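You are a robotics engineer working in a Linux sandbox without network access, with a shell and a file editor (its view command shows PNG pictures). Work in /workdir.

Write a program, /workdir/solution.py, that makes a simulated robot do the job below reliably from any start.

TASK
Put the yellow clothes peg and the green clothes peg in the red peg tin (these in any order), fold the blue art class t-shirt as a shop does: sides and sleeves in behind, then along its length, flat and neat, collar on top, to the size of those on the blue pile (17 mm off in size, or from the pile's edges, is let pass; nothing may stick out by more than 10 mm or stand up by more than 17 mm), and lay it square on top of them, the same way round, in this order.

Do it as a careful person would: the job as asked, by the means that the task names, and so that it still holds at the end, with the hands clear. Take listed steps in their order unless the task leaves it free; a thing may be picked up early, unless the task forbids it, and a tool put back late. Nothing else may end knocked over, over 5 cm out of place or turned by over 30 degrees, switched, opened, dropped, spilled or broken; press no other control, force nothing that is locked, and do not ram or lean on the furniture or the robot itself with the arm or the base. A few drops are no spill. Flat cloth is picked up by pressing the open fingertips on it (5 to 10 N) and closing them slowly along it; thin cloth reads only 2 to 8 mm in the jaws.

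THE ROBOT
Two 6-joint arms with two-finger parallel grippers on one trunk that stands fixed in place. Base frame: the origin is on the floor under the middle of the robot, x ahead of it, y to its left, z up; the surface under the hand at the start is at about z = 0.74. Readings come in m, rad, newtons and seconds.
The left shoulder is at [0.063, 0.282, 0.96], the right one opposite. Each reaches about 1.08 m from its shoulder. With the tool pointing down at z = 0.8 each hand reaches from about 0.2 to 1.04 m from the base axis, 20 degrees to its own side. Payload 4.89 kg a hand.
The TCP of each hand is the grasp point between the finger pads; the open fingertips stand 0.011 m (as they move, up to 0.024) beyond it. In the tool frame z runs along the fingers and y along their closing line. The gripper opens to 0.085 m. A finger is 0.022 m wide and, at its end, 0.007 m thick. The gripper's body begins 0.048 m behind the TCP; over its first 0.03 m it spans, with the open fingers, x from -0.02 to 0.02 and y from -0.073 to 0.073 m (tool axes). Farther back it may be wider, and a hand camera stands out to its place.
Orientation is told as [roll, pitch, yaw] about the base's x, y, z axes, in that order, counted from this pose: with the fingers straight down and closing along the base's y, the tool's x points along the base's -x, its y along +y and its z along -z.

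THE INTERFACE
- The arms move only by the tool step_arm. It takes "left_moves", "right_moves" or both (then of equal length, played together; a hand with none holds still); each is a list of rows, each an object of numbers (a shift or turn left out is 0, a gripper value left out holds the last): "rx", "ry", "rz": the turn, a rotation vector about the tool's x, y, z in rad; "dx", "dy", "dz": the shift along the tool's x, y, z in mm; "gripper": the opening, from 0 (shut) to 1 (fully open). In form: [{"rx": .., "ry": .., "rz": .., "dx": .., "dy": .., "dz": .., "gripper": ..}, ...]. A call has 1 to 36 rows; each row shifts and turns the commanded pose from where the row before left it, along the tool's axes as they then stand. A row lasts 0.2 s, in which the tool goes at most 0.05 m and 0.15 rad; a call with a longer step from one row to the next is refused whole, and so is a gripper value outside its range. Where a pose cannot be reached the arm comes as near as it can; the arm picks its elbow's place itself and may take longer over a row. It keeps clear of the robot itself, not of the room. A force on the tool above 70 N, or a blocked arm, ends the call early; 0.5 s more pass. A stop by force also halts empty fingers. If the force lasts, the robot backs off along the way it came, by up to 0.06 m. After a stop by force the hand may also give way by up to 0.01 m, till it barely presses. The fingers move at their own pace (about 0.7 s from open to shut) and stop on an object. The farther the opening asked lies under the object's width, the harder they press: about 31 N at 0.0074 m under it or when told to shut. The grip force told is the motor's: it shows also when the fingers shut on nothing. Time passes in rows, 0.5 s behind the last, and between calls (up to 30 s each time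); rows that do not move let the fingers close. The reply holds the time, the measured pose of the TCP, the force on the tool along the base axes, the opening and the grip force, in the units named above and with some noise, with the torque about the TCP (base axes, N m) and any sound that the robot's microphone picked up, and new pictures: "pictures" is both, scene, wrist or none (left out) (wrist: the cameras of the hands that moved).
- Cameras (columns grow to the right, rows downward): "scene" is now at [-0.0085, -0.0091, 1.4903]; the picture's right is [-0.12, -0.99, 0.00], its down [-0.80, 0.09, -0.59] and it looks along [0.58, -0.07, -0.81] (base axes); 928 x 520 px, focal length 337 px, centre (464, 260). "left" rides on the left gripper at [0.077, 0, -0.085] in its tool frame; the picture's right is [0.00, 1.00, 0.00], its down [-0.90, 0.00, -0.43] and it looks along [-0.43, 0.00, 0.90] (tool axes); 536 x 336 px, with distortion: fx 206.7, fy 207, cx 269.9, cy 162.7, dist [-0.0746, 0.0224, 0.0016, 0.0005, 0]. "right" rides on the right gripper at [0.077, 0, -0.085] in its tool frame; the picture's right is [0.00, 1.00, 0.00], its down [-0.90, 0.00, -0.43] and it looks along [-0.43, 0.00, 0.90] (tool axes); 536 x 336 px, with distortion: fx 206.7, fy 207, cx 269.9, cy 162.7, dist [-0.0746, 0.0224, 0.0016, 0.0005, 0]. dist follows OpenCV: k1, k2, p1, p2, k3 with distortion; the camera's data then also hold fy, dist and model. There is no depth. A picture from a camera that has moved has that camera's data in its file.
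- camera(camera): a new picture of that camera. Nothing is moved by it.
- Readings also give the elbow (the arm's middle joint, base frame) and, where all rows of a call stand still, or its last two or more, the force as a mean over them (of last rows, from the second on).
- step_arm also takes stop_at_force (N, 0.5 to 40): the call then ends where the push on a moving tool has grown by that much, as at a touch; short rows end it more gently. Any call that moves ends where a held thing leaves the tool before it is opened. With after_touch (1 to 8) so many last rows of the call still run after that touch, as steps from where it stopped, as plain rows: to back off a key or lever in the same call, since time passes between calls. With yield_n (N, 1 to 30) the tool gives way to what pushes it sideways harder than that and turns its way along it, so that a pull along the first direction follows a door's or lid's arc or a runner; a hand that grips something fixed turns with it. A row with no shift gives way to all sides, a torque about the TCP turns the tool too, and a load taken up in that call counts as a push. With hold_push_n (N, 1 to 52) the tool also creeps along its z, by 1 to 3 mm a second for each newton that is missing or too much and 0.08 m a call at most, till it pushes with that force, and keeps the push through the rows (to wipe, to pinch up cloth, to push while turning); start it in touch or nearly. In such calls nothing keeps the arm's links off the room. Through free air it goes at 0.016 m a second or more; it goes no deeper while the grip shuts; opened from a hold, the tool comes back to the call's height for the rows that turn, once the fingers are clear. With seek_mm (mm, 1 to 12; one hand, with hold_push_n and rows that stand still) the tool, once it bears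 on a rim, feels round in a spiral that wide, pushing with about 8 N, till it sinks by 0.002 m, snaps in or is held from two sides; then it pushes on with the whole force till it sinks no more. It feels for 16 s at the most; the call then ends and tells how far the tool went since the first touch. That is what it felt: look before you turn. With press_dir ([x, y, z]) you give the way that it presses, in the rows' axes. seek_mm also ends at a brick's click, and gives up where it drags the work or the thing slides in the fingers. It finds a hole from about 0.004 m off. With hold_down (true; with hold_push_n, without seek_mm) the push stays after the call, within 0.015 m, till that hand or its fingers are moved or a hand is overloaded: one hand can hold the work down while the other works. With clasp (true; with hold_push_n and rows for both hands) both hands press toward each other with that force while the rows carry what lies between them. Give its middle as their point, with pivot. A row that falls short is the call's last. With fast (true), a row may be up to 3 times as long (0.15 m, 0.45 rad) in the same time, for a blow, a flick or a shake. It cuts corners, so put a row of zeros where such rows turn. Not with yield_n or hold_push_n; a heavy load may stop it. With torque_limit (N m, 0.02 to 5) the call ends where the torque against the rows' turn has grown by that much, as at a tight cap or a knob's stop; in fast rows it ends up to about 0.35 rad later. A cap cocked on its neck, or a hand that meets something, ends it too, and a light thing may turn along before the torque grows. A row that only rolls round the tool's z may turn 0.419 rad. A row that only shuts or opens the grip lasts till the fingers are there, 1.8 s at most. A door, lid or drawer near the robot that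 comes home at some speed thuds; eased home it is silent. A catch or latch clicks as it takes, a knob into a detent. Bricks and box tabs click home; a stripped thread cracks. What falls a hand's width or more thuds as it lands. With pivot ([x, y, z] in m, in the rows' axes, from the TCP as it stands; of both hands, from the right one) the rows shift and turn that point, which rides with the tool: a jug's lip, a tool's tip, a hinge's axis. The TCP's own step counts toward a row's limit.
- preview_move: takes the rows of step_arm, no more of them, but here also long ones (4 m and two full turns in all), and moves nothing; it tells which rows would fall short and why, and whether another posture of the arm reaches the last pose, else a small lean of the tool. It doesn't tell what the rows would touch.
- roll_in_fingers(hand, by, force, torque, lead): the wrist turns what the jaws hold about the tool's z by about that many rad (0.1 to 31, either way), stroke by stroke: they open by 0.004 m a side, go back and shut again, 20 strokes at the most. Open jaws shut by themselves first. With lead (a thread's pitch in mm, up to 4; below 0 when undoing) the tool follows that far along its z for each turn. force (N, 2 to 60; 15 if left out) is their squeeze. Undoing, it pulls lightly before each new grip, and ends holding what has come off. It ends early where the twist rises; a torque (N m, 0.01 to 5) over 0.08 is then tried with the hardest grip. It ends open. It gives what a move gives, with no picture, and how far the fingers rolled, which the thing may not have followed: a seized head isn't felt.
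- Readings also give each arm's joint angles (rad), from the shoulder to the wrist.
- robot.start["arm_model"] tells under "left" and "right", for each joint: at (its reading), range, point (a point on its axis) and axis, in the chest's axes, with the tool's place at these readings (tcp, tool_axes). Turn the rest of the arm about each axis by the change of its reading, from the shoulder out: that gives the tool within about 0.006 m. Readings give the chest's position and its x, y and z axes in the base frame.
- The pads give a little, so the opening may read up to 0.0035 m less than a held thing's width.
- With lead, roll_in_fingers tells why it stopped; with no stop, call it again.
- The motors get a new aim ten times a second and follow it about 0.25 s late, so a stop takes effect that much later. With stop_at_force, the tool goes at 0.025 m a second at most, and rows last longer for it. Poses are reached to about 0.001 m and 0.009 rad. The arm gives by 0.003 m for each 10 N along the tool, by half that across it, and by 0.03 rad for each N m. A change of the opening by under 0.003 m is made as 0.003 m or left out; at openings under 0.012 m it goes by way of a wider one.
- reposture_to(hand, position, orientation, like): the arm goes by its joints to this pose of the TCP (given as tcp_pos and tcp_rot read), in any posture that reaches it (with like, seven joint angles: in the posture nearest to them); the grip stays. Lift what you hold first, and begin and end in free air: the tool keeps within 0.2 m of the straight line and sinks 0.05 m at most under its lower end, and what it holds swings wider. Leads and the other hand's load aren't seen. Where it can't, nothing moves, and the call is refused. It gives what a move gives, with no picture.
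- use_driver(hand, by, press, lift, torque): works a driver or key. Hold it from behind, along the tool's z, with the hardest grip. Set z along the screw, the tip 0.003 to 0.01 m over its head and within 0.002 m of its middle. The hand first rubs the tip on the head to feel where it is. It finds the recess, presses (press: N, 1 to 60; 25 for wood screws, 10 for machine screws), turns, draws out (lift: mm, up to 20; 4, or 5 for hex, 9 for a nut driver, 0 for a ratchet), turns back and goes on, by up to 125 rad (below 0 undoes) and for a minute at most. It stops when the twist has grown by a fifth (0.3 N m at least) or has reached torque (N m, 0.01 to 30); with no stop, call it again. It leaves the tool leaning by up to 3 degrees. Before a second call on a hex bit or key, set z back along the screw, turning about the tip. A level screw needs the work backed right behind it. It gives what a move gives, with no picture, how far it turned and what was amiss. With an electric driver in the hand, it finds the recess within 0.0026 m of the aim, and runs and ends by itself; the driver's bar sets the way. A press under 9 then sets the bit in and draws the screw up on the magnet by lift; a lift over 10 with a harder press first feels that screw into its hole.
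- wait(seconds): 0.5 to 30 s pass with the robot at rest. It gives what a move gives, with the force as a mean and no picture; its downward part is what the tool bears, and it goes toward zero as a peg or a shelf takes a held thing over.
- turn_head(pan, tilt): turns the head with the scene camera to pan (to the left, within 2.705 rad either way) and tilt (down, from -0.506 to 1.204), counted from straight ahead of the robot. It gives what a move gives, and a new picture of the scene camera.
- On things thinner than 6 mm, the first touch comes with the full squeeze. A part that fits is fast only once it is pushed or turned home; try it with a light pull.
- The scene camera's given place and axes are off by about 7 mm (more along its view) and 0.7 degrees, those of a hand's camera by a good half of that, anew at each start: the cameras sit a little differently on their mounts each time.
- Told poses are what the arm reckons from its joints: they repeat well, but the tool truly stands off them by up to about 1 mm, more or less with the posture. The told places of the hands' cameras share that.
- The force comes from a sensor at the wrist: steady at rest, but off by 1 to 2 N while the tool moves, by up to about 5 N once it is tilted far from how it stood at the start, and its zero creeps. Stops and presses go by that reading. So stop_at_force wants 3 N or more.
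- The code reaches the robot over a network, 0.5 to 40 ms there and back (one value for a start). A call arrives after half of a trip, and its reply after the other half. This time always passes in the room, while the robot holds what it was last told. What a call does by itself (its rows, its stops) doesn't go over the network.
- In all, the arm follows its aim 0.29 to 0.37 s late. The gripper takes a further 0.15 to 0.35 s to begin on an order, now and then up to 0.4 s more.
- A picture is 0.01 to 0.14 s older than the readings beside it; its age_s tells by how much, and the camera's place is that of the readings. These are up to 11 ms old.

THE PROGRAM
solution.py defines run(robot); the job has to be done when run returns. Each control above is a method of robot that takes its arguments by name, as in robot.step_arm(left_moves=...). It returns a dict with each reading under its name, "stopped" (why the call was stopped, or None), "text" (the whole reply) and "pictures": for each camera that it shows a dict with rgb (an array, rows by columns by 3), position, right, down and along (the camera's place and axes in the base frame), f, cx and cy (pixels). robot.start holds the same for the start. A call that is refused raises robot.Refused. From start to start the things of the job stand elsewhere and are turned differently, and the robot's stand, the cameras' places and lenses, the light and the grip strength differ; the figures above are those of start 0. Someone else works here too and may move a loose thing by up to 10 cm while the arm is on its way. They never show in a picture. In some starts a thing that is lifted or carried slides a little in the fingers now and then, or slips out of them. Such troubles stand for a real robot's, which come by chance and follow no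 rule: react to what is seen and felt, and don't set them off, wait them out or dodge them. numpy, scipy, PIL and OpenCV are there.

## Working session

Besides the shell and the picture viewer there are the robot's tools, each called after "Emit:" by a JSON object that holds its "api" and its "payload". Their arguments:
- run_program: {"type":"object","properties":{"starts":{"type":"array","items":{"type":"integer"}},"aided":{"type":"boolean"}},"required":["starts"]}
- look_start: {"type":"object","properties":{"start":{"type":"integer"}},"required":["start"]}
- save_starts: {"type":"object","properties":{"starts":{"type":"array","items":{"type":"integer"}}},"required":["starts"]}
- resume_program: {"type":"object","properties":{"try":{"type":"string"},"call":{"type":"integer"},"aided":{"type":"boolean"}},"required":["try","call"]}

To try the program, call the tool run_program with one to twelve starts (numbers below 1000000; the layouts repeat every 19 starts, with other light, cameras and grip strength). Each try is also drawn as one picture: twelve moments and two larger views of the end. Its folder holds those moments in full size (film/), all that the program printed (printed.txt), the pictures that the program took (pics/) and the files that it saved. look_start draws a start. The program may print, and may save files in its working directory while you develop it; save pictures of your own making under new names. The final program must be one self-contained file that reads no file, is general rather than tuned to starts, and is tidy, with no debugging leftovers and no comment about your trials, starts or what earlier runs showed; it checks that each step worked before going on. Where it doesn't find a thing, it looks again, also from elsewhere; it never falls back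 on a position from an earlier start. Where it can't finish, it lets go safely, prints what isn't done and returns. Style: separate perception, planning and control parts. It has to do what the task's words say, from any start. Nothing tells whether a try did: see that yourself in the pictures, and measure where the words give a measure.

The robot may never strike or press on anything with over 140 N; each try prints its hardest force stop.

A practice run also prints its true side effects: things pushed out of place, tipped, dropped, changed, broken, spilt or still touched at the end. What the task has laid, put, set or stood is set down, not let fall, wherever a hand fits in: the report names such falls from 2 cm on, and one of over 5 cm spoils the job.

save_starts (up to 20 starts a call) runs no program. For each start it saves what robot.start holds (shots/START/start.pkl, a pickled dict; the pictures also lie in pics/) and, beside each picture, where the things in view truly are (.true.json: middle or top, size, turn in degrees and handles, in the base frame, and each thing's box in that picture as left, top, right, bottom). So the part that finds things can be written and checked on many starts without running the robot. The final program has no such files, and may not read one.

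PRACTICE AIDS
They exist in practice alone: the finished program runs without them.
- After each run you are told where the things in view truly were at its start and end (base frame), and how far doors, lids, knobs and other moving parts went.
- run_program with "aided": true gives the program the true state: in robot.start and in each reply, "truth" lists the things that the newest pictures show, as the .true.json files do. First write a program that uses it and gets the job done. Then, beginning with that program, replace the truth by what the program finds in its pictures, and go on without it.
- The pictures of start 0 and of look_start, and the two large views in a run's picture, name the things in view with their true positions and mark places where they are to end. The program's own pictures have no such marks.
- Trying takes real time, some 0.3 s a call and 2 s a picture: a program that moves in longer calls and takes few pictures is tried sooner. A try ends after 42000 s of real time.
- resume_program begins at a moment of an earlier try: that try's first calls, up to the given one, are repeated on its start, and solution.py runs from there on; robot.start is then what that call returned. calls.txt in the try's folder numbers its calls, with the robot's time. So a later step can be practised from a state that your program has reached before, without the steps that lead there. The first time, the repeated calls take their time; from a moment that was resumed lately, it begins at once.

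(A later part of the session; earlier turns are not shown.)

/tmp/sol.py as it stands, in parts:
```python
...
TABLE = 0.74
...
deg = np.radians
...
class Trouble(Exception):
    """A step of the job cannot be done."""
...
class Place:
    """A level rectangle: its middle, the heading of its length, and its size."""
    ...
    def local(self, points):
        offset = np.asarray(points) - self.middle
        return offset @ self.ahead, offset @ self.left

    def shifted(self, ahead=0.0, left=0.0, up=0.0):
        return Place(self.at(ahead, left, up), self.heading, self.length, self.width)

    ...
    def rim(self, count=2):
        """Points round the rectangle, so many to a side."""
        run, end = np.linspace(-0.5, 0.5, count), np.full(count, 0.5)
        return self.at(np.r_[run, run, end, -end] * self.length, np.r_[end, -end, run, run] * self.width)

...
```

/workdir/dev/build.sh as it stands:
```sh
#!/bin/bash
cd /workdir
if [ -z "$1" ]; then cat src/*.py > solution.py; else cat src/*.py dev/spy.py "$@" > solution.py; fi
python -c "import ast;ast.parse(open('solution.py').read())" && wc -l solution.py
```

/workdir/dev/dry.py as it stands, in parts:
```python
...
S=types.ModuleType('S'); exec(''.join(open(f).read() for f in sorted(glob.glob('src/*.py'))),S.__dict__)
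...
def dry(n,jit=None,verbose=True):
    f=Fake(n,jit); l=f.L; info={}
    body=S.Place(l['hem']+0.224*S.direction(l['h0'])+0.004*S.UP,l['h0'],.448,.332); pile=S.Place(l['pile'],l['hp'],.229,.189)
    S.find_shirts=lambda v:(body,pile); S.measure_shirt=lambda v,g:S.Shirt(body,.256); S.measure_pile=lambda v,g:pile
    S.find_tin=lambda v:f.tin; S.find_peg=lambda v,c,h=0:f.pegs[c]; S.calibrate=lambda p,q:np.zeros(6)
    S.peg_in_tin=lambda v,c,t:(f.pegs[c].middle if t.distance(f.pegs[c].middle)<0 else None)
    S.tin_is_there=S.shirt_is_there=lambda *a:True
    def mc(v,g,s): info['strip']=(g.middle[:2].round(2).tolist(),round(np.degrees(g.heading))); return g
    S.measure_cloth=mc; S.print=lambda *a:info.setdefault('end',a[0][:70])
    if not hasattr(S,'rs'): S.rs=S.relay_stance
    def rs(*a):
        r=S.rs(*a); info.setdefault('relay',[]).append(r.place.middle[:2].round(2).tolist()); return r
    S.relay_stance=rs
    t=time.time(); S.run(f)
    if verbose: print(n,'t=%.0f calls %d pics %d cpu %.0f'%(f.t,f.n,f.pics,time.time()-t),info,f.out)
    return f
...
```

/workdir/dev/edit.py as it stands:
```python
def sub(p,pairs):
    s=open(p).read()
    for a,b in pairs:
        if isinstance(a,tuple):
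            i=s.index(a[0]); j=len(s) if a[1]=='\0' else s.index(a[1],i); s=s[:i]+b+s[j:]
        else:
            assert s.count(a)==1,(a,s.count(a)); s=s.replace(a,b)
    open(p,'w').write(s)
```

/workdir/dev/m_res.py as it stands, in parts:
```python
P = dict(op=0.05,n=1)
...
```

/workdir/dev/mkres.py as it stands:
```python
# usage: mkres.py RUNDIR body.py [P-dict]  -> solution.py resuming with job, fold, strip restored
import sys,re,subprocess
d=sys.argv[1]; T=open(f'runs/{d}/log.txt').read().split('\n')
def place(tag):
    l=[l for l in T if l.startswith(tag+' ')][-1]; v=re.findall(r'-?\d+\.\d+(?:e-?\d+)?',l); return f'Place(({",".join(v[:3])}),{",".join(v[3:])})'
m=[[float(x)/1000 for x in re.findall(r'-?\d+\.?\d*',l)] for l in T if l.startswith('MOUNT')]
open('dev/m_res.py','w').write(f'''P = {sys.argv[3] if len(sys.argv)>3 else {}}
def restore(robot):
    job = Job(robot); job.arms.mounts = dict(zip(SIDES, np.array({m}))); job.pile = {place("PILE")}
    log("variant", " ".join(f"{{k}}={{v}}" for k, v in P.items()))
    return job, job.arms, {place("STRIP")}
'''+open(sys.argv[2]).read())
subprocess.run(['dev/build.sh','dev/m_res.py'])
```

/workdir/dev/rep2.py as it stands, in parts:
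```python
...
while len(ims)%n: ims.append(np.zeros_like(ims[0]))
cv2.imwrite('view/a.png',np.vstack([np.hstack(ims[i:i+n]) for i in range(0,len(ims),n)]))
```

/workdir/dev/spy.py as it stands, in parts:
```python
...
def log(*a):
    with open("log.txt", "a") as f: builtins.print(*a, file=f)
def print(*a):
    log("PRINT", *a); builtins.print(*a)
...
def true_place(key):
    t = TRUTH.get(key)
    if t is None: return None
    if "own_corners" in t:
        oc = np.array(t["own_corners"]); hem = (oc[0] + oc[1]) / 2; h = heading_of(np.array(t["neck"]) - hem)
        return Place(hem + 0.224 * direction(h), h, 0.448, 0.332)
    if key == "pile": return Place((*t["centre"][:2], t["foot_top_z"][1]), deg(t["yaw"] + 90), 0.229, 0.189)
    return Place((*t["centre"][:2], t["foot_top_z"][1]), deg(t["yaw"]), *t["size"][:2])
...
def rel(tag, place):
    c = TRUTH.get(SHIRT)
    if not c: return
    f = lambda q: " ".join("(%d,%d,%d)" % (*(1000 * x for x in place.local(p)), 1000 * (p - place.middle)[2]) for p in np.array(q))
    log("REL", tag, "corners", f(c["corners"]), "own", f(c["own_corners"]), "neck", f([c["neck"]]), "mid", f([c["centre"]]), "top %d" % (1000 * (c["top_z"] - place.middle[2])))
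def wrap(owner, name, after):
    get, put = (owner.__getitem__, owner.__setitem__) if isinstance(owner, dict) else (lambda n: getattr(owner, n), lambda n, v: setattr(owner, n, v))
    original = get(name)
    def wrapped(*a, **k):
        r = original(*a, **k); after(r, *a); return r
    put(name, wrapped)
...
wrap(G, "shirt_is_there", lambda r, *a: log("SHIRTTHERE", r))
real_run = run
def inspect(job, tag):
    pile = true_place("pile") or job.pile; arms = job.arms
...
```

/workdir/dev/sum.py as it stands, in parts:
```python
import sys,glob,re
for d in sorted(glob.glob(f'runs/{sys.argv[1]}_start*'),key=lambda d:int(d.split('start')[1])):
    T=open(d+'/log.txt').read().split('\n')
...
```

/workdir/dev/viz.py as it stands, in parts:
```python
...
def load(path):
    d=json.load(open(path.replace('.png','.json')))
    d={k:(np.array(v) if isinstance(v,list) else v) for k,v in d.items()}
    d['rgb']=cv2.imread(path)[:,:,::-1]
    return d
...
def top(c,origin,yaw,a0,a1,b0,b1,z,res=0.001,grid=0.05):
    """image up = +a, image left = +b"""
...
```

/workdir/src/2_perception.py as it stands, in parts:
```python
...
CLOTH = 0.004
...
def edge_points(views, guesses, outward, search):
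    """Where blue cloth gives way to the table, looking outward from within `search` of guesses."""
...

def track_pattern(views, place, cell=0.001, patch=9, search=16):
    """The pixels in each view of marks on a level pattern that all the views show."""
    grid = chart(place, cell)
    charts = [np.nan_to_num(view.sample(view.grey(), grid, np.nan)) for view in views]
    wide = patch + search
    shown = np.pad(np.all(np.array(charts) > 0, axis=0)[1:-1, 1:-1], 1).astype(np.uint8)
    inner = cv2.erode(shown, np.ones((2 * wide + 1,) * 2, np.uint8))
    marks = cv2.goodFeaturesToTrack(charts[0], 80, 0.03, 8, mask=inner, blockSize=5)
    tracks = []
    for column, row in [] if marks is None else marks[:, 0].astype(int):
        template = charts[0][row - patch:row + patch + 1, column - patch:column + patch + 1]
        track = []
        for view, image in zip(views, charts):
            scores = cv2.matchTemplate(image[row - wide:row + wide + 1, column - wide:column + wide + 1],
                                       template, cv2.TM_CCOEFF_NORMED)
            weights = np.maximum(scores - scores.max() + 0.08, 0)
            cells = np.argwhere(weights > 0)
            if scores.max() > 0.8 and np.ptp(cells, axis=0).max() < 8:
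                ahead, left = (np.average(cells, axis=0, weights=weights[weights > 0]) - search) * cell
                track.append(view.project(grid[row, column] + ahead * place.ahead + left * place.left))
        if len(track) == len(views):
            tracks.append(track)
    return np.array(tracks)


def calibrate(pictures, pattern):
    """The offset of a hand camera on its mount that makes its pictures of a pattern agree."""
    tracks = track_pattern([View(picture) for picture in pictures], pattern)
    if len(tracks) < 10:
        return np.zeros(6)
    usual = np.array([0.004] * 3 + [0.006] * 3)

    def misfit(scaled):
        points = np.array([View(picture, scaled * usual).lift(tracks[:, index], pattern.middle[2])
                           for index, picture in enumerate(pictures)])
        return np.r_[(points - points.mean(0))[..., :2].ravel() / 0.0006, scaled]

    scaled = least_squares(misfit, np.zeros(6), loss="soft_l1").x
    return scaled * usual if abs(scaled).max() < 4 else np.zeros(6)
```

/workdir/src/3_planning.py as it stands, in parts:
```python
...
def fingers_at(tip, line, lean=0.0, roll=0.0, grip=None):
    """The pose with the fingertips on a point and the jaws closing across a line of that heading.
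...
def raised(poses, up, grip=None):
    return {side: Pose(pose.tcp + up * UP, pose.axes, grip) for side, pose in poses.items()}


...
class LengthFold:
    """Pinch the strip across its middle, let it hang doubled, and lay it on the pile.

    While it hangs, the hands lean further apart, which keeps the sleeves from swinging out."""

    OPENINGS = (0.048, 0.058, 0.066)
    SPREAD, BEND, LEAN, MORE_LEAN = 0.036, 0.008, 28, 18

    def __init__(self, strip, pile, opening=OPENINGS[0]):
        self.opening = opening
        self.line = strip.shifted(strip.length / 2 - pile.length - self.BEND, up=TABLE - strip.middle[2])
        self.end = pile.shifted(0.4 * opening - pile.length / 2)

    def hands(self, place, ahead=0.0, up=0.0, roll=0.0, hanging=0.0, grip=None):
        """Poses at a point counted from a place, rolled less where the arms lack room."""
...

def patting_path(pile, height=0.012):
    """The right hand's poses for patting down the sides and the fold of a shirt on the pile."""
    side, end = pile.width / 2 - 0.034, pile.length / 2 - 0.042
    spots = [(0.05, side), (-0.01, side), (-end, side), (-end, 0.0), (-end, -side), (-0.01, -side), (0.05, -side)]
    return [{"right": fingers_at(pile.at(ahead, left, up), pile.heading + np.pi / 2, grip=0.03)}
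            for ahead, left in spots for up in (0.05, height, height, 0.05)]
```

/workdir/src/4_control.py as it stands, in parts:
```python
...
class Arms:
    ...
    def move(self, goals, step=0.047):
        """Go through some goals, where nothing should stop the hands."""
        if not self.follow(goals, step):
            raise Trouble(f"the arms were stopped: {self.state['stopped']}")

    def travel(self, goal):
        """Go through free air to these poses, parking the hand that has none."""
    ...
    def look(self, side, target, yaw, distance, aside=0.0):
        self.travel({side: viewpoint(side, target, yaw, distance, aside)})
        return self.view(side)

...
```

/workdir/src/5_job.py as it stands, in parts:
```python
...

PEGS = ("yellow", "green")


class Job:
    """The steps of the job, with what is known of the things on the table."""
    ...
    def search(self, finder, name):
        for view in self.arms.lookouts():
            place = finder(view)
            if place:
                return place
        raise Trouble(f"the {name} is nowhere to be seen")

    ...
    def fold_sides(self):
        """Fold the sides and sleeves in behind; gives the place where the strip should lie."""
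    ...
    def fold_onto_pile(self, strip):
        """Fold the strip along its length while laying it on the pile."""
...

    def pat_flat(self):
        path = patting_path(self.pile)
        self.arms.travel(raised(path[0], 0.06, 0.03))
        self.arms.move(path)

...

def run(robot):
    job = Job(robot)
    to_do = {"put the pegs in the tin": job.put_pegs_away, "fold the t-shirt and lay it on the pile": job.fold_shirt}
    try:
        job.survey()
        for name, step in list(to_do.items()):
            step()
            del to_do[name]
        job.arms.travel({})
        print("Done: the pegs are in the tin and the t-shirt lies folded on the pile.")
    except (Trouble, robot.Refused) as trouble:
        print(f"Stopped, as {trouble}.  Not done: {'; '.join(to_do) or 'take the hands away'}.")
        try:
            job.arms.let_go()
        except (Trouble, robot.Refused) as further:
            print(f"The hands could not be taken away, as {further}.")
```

```bash
cd /workdir && cat > dev/r_push.py <<'E'
def at(pile, ahead, left, up, grip=0.035):
    return {"right": fingers_at(pile.at(ahead, left, up), pile.heading + np.pi / 2, grip=grip)}
def main(robot):
    job, arms, strip = restore(robot); pile = job.pile
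    for k, (kind, *a) in enumerate(P["seq"]):
        if kind == "push":
            inner, up, stations, signs = a
            path = [at(pile, ahead, sign * (inner + 0.011 + out), z) for sign in signs for ahead in stations
                    for out, z in ((0.05, 0.06), (0.05, up), (0.0, up), (0.0, up), (0.012, up + 0.002), (0.025, 0.06))]
        if kind == "drag":
            ahead, left, up, by = a
            path = [at(pile, ahead, left + d, z, 0.05) for d, z in ((0, 0.05), (0, up), (0, up), (by / 2, up), (by, up), (by, up), (by, 0.05))]
        if kind == "pat":
            path = patting_path(pile)
        arms.travel(raised(path[0], 0.06, 0.035)); arms.move(path, 0.047 if kind == "pat" else 0.02)
        inspect(job, f"s{k}")
    print("ok")
E
cat > dev/rep3.py <<'E'
import sys,glob,re,os; sys.path.insert(0,'dev')
from viz import *
rows=[]
for d in sys.argv[1:]:
    d='runs/'+d; L=open(d+'/log.txt').read().split('\n'); ims=[]
    for f,pl,rl in zip(sorted(glob.glob(d+'/z_s*_right.png')),[l for l in L if l.startswith('pile')],[l for l in L if l.startswith('REL s')]):
        print(rl[:230])
        m=re.findall(r'-?\d+\.\d+(?:e-?\d+)?',pl); o=(float(m[0]),float(m[1])); hp=float(m[3])
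        im=top(load(f),o,hp,-0.15,0.15,-0.14,0.14,0.795,0.0008,0)[:375,:350].copy()
        g=lambda a,b:(int((0.14-b)/0.0008),int((0.15-a)/0.0008))
        cv2.rectangle(im,g(0.1145,0.0945),g(-0.1145,-0.0945),(0,255,255),1)
        s=cv2.imread(f.replace('right','left'))[70:220,95:445][::-1,::-1]
        ims.append(np.vstack([im,cv2.resize(s,(350,150),interpolation=cv2.INTER_CUBIC)]))
    rows.append(ims)
n=max(map(len,rows))
cv2.imwrite('view/a.png',np.vstack([np.hstack(r+[np.zeros_like(r[0])]*(n-len(r))) for r in rows]))
E
python dev/mkres.py 022_start1008 dev/r_push.py "dict(seq=[('push',0.084,0.003,(0.075,0.01),(1,-1)),('push',0.076,0.003,(0.075,0.01),(1,-1)),('push',0.066,0.003,(0.075,0.01),(1,-1)),('pat',)])"
```

```text
1214 solution.py
```

Emit:
{"api": "resume_program", "payload": {"try": "022_start1008", "call": 133, "aided": true}}

```text
start 1008: the program ran to its end; ended at 366 s after 43 calls; force stops 0; side effects: none; picture: runs/023_start1008/film.png
truly, at the start (base frame, m): yellow clothes peg middle [0.49, 0.319, 0.748], turned -61.0 degrees; peg tin top [0.81, -0.445, 0.744], turned -90.0 degrees; green clothes peg middle [0.647, 0.219, 0.748], turned 124.0 degrees; blue art class t-shirt middle [0.706, -0.039, 0.742], its own corners (two of the hem, then the upper outer ends) [[0.458, 0.102, 0.742], [0.493, -0.229, 0.742], [0.847, -0.278, 0.743], [0.794, 0.224, 0.743]], the middle of its top edge [0.908, -0.018, 0.742], 100% lying open; folded blue t-shirt middle [0.584, -0.368, 0.771], turned -95.0 degrees; folded blue t-shirt middle [0.594, -0.371, 0.75], turned -98.0 degrees; red peg tin middle [0.81, -0.445, 0.757], turned -90.0 degrees
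truly, at the end (base frame, m): yellow clothes peg middle [0.8, -0.446, 0.752], turned 90.0 degrees; peg tin top [0.809, -0.445, 0.744], turned -89.0 degrees; green clothes peg middle [0.818, -0.448, 0.752], turned -90.0 degrees; blue art class t-shirt middle [0.574, -0.371, 0.793], its own corners (two of the hem, then the upper outer ends) [[0.676, -0.326, 0.784], [0.665, -0.401, 0.796], [0.639, -0.334, 0.79], [0.611, -0.435, 0.802]], the middle of its top edge [0.686, -0.395, 0.784], 28% lying open; folded blue t-shirt middle [0.584, -0.368, 0.771], turned -95.0 degrees; folded blue t-shirt middle [0.594, -0.371, 0.75], turned -98.0 degrees; red peg tin middle [0.809, -0.445, 0.757], turned -89.0 degrees
ok
```

```bash
cd /workdir && python dev/mkres.py 022_start1008 dev/r_push.py "dict(seq=[('drag',0.05,0.03,0.016,0.012),('drag',0.05,0.03,0.012,0.012),('drag',0.05,-0.04,0.012,0.012),('pat',)])"
```

```text
1214 solution.py
```

Emit:
{"api": "resume_program", "payload": {"try": "022_start1008", "call": 133, "aided": true}}

```text
start 1008: the program ran to its end; ended at 329 s after 40 calls; force stops 0; side effects: none; picture: runs/024_start1008/film.png
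truly, at the start (base frame, m): yellow clothes peg middle [0.49, 0.319, 0.748], turned -61.0 degrees; peg tin top [0.81, -0.445, 0.744], turned -90.0 degrees; green clothes peg middle [0.647, 0.219, 0.748], turned 124.0 degrees; blue art class t-shirt middle [0.706, -0.039, 0.742], its own corners (two of the hem, then the upper outer ends) [[0.458, 0.102, 0.742], [0.493, -0.229, 0.742], [0.847, -0.278, 0.743], [0.794, 0.224, 0.743]], the middle of its top edge [0.908, -0.018, 0.742], 100% lying open; folded blue t-shirt middle [0.584, -0.368, 0.771], turned -95.0 degrees; folded blue t-shirt middle [0.594, -0.371, 0.75], turned -98.0 degrees; red peg tin middle [0.81, -0.445, 0.757], turned -90.0 degrees
truly, at the end (base frame, m): yellow clothes peg middle [0.8, -0.446, 0.752], turned 90.0 degrees; peg tin top [0.809, -0.445, 0.744], turned -89.0 degrees; green clothes peg middle [0.818, -0.448, 0.752], turned -90.0 degrees; blue art class t-shirt middle [0.573, -0.371, 0.793], its own corners (two of the hem, then the upper outer ends) [[0.676, -0.327, 0.786], [0.663, -0.403, 0.79], [0.639, -0.334, 0.79], [0.611, -0.434, 0.802]], the middle of its top edge [0.686, -0.394, 0.783], 29% lying open; folded blue t-shirt middle [0.584, -0.368, 0.771], turned -95.0 degrees; folded blue t-shirt middle [0.594, -0.371, 0.75], turned -98.0 degrees; red peg tin middle [0.809, -0.445, 0.757], turned -89.0 degrees
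ok
```

```bash
cd /workdir && python dev/rep3.py $(ls runs | tail -2)
```

```text
REL s0 corners (-114,-79,17) (99,-91,11) (97,76,17) (-109,77,12) own (89,47,4) (81,-28,9) (51,38,8) (32,-64,22) neck (103,-20,1) mid (-9,-3,12) top 31
REL s1 corners (-113,-79,17) (105,-84,16) (97,76,20) (-108,77,12) own (89,46,5) (81,-27,11) (51,38,8) (32,-63,25) neck (103,-20,1) mid (-9,-3,12) top 33
REL s2 corners (-111,-80,17) (104,-82,16) (96,77,16) (-107,78,11) own (88,47,4) (82,-25,16) (51,37,10) (32,-62,30) neck (104,-19,5) mid (-9,-3,14) top 37
REL s3 corners (-112,-80,15) (98,-91,4) (95,78,12) (-107,78,11) own (87,49,2) (83,-25,14) (51,38,8) (32,-64,20) neck (103,-18,2) mid (-9,-3,11) top 29
REL s0 corners (-114,-79,17) (98,-95,10) (97,77,16) (-109,77,13) own (89,47,4) (81,-28,8) (51,38,8) (32,-64,22) neck (103,-20,1) mid (-9,-3,12) top 30
REL s1 corners (-113,-78,18) (98,-93,11) (97,77,17) (-109,77,12) own (89,47,4) (81,-28,8) (52,38,8) (32,-64,22) neck (102,-18,1) mid (-9,-3,12) top 30
REL s2 corners (-113,-79,18) (98,-92,15) (97,78,17) (-109,77,12) own (89,48,4) (81,-27,7) (52,38,8) (32,-62,23) neck (102,-18,1) mid (-9,-3,12) top 30
REL s3 corners (-114,-79,16) (98,-92,9) (96,79,17) (-109,78,11) own (88,48,4) (81,-27,8) (51,38,8) (32,-63,20) neck (103,-17,1) mid (-10,-3,11) top 28
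```

View /workdir/view/a.png

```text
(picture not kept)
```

```bash
cd /workdir && cat > dev/rep4.py <<'E'
import sys,glob,re,os; sys.path.insert(0,'dev')
from viz import *
ims=[]
for d in sorted(glob.glob(f'runs/{sys.argv[1]}_start*'),key=lambda d:int(d.split('start')[1])):
    L=open(d+'/log.txt').read().split('\n'); i=[k for k,l in enumerate(L) if l.startswith('STRIP')][-1]
    v=list(map(float,re.findall(r'-?\d+\.\d+(?:e-?\d+)?',L[i]))); n=int(re.search(r'#(\d+)',[l for l in L[:i] if l.startswith('  #')][-1]).group(1))
    fs=sorted(glob.glob(d+'/pics/*_right.png')); ends=len(glob.glob(d+'/z_*_right.png'))
    f=fs[-1-ends-int(sys.argv[2]) if len(sys.argv)>2 else -1-ends]
    im=top(load(f),v[:2],v[3],-0.25,0.25,-0.12,0.12,0.748,0.0008,0)[:625,:300].copy()
    g=lambda a,b:(int((0.12-b)/0.0008),int((0.25-a)/0.0008))
    cv2.rectangle(im,g(v[4]/2,v[5]/2),g(-v[4]/2,-v[5]/2),(0,255,255),1)
    cv2.putText(im,d.split('start')[1]+' W%d'%(v[5]*1000),(3,14),0,0.45,(0,0,255),1); ims.append(im)
while len(ims)%6: ims.append(np.zeros_like(ims[0]))
cv2.imwrite('view/a.png',np.vstack([np.hstack(ims[i:i+6]) for i in range(0,len(ims),6)]))
E
python dev/rep4.py 022; ls runs/022_start1008/pics | tail -8
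```

```text
158_left.json
158_left.png
160_right.json
160_right.png
175_left.json
175_left.png
177_right.json
177_right.png
```

View /workdir/view/a.png

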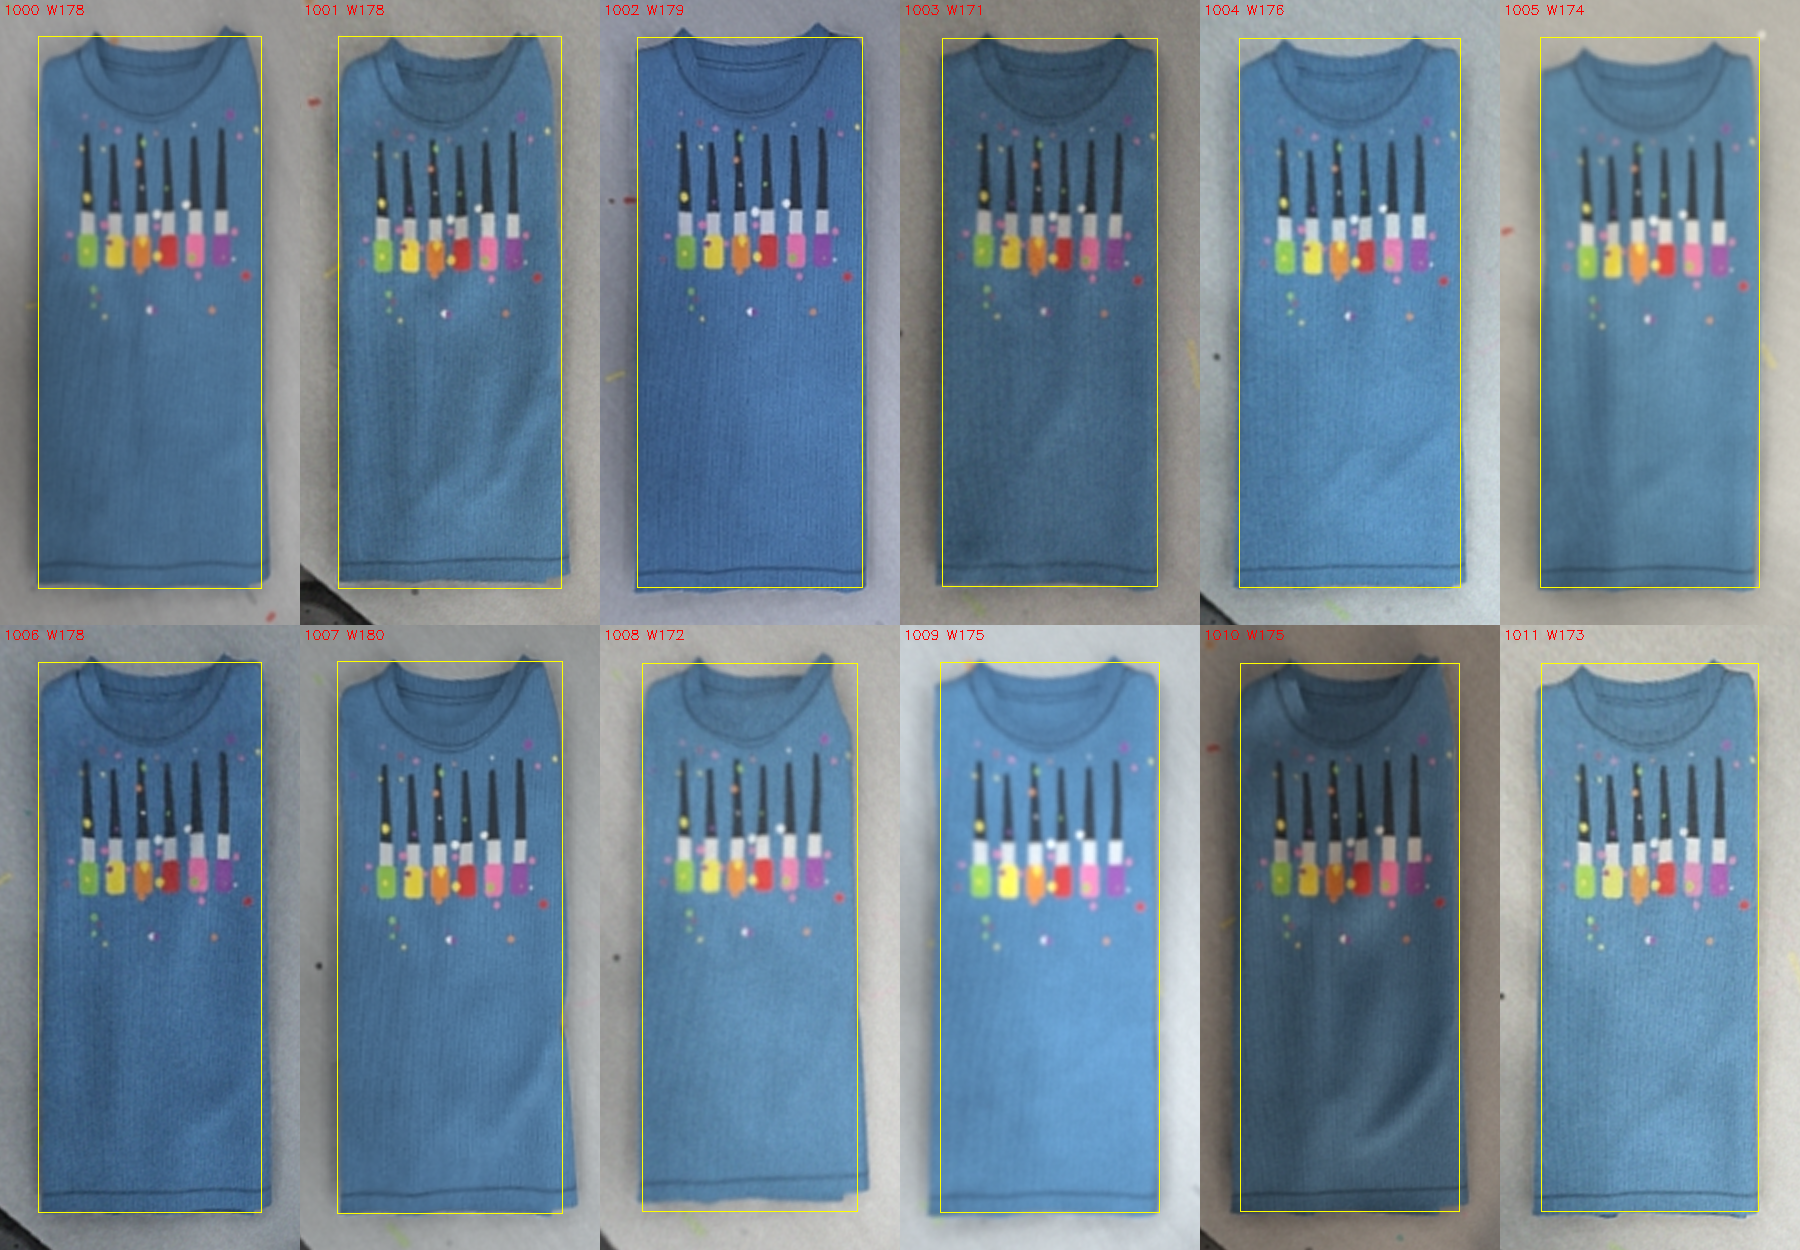

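```bash
cd /workdir && for s in 1003 1006 1009; do grep "^pile\|^PILE" runs/022_start$s/log.txt | cut -c1-70 | tr '\n' '|'; echo; done; grep -h "^EST pile" runs/022_start*/log.txt | awk '{printf "%s ", $8}'; echo; python - <<'E'
import sys; sys.path.insert(0,'dev')
from edit import sub
sub('src/2_perception.py',[
('def track_pattern(','''def trace_outline(view, pile):
    """Points round the edge of the shirt that has been laid on the pile."""
    top, run = pile.shifted(up=3 * CLOTH), np.linspace(-0.41, 0.41, 24)
    edges = []
    for sign in (1, -1):
        edges += [edge_points([view], top.at(run * top.length, sign * top.width / 2), sign * top.left, 0.04),
                  edge_points([view], top.at(sign * top.length / 2, run * top.width), sign * top.ahead, 0.04)]
    return np.vstack(edges)


def misfit(outline, pile):
    """The greatest distance between an edge of the pile and that of an outline."""
    if len(outline) < 40:
        return np.inf
    reach = np.array(pile.local(outline))
    return abs(np.array([reach.max(axis=1), -reach.min(axis=1)]) - (pile.length / 2, pile.width / 2)).max()


def track_pattern('''),
('    def misfit(scaled):','    def disagreement(scaled):'),
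('least_squares(misfit,','least_squares(disagreement,'),
])
sub('src/3_planning.py',[
('''    While it hangs, the hands lean further apart, which keeps the sleeves from swinging out."""
''','''    While it hangs, the hands lean further apart, which keeps the sleeves from swinging out.
    The pinch lies at a slight slant, as the overlapping sides make the halves settle askew."""
'''),
('SPREAD, BEND, LEAN, MORE_LEAN = 0.036, 0.008, 28, 18','SPREAD, BEND, SLANT, LEAN, MORE_LEAN = 0.036, 0.008, -0.8, 28, 18'),
('''        self.line = strip.shifted(strip.length / 2 - pile.length - self.BEND, up=TABLE - strip.middle[2])
''','''        middle = strip.at(strip.length / 2 - pile.length - self.BEND, up=TABLE - strip.middle[2])
        self.line = Place(middle, strip.heading + deg(self.SLANT))
'''),
(('def patting_path','\0'),'''def fingers_over(pile, ahead, left, up):
    return {"right": fingers_at(pile.at(ahead, left, up), pile.heading + np.pi / 2, grip=0.03)}


def patting_path(pile):
    """Poses for patting down the sides and the fold of a shirt on the pile."""
    side, end = pile.width / 2 - 0.034, pile.length / 2 - 0.042
    spots = [(0.05, side), (-0.01, side), (-end, side), (-end, 0.0), (-end, -side), (-0.01, -side), (0.05, -side)]
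    return [fingers_over(pile, ahead, left, up) for ahead, left in spots for up in (0.05, 0.012, 0.012, 0.05)]


def nudging_path(pile, outline):
    """Poses for nudging in the sides of a shirt wherever its outline overhangs the pile."""
    ahead, left = pile.local(outline)
    spots = [(station, sign) for sign in (1, -1) for station in (0.075, 0.015, -0.05)
             if np.any((abs(ahead - station) < 0.035) & (sign * left > pile.width / 2 + 0.007))]
    return [fingers_over(pile, station, sign * (pile.width / 2 + out), up) for station, sign in spots
            for out, up in ((0.045, 0.06), (0.045, 0.004), (-0.002, 0.004), (-0.002, 0.004), (0.01, 0.006), (0.025, 0.06))]
'''),
])
sub('src/5_job.py',[
('PEGS = ("yellow", "green")\n','PEGS = ("yellow", "green")\nEDGE_TOLERANCE = 0.017\n'),
(('    def pat_flat','def run(robot)'),'''    def touch_up(self, path, step):
        self.arms.travel(raised(path[0], 0.06, path[0]["right"].grip))
        self.arms.move(path, step)

    def square_up(self):
        """Pat the shirt flat, nudge in what overhangs, and check its edges against the pile's."""
        pile = self.pile
        for rounds_left in (2, 1, 0):
            self.touch_up(patting_path(pile), 0.047)
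            outline = trace_outline(self.arms.look("right", pile.middle, pile.heading + np.pi / 2, 0.38), pile)
            nudges = nudging_path(pile, outline)
            if not (nudges and rounds_left):
                break
            self.touch_up(nudges, 0.02)
        if misfit(outline, pile) > EDGE_TOLERANCE:
            raise Trouble("the t-shirt does not lie square on the pile")

    def fold_shirt(self):
        self.fold_onto_pile(self.fold_sides())
        self.square_up()


'''),
])
sub('dev/dry.py',[("    S.measure_cloth=mc;","    S.trace_outline=lambda v,p:S.Place(p.middle,p.heading,p.length,p.width+0.02).rim(12)\n    S.measure_cloth=mc;")])
sub('dev/spy.py',[('real_run = run\n','''def outline_log(r, v, pile):
    a, b = pile.local(r); ta, tb = (true_place("pile") or pile).local(r)
    log("OUTLINE n", len(r), "own frame", *np.round(1000 * np.array([a.min(), a.max(), b.max(), b.min()])), "true frame", *np.round(1000 * np.array([ta.min(), ta.max(), tb.max(), tb.min()])), "misfit %.1f" % (1000 * misfit(r, pile)))
wrap(G, "trace_outline", outline_log)
real_run = run
''')])
E
cat > dev/m_full.py <<'E'
def main(robot):
    wrap(Job, "move_cloth", lambda r, job, *a: rel("moved", true_place("pile")))
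    wrap(Job, "touch_up", lambda r, job, *a: rel("pat", true_place("pile")))
    square_up = Job.square_up
    def checked(job):
        try: square_up(job)
        finally: inspect(job, "end")
    Job.square_up = checked
    real_run(robot)
E
python dev/dry.py 2>&1 | sed 's/{.*end.: .//' | cut -c1-200
```

```text
PILE [0.5496, -0.4776, 0.781] -0.0209 0.2281 0.1883|PILE [0.5502, -0.4776, 0.781] -0.0279 0.228 0.1878|pile [0.545, -0.477, 0.782] -0.03490658503988659|pile [0.545, -0.477, 0.782] -0.03490658503988659|
PILE [0.6411, -0.2365, 0.78] -0.2583 0.231 0.1909|PILE [0.6417, -0.2364, 0.781] -0.2548 0.2305 0.1899|pile [0.638, -0.238, 0.782] -0.2617993877991494|pile [0.638, -0.238, 0.782] -0.2617993877991494|
PILE [0.6115, -0.2961, 0.78] 0.1815 0.23 0.1898|PILE [0.6117, -0.2959, 0.78] 0.178 0.23 0.1889|pile [0.608, -0.298, 0.782] 0.17453292519943295|pile [0.608, -0.298, 0.782] 0.17453292519943295|
0.0 0.0 -1.0 -1.0 -1.0 -1.0 -1.0 -1.0 -1.0 -1.0 0.0 -2.0 -2.0 -1.0 -2.0 -2.0 0.0 -1.0 -2.0 -2.0 0.0 1.0 0.0 -1.0 
0 t=255 calls 88 pics 34 cpu 2 Done: the pegs are in the tin and the t-shirt lies folded on the pile.'} []
1 t=258 calls 88 pics 34 cpu 3 Done: the pegs are in the tin and the t-shirt lies folded on the pile.'} []
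2 t=292 calls 108 pics 38 cpu 4 Done: the pegs are in the tin and the t-shirt lies folded on the pile.'} []
3 t=272 calls 98 pics 36 cpu 6 Done: the pegs are in the tin and the t-shirt lies folded on the pile.'} []
4 t=274 calls 98 pics 36 cpu 4 Done: the pegs are in the tin and the t-shirt lies folded on the pile.'} []
5 t=290 calls 108 pics 38 cpu 8 Done: the pegs are in the tin and the t-shirt lies folded on the pile.'} []
6 t=297 calls 108 pics 38 cpu 9 Done: the pegs are in the tin and the t-shirt lies folded on the pile.'} []
7 t=292 calls 108 pics 38 cpu 4 Done: the pegs are in the tin and the t-shirt lies folded on the pile.'} []
8 t=284 calls 98 pics 36 cpu 2 Done: the pegs are in the tin and the t-shirt lies folded on the pile.'} ['call 62 move/move_cloth -0.002']
9 t=299 calls 108 pics 38 cpu 3 Done: the pegs are in the tin and the t-shirt lies folded on the pile.'} ['call 73 move/fold_sides -0.002']
10 t=273 calls 98 pics 36 cpu 2 Done: the pegs are in the tin and the t-shirt lies folded on the pile.'} []
11 t=257 calls 88 pics 34 cpu 2 Done: the pegs are in the tin and the t-shirt lies folded on the pile.'} []
12 t=265 calls 98 pics 36 cpu 2 Done: the pegs are in the tin and the t-shirt lies folded on the pile.'} []
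13 t=294 calls 108 pics 38 cpu 4 Done: the pegs are in the tin and the t-shirt lies folded on the pile.'} []
14 t=258 calls 88 pics 34 cpu 4 Done: the pegs are in the tin and the t-shirt lies folded on the pile.'} []
15 t=258 calls 88 pics 34 cpu 2 Done: the pegs are in the tin and the t-shirt lies folded on the pile.'} []
16 t=276 calls 98 pics 36 cpu 4 Done: the pegs are in the tin and the t-shirt lies folded on the pile.'} []
17 t=292 calls 108 pics 38 cpu 4 Done: the pegs are in the tin and the t-shirt lies folded on the pile.'} []
18 t=294 calls 108 pics 38 cpu 5 Done: the pegs are in the tin and the t-shirt lies folded on the pile.'} []
```

```bash
cd /workdir && dev/build.sh dev/m_full.py
```

```text
1248 solution.py
```

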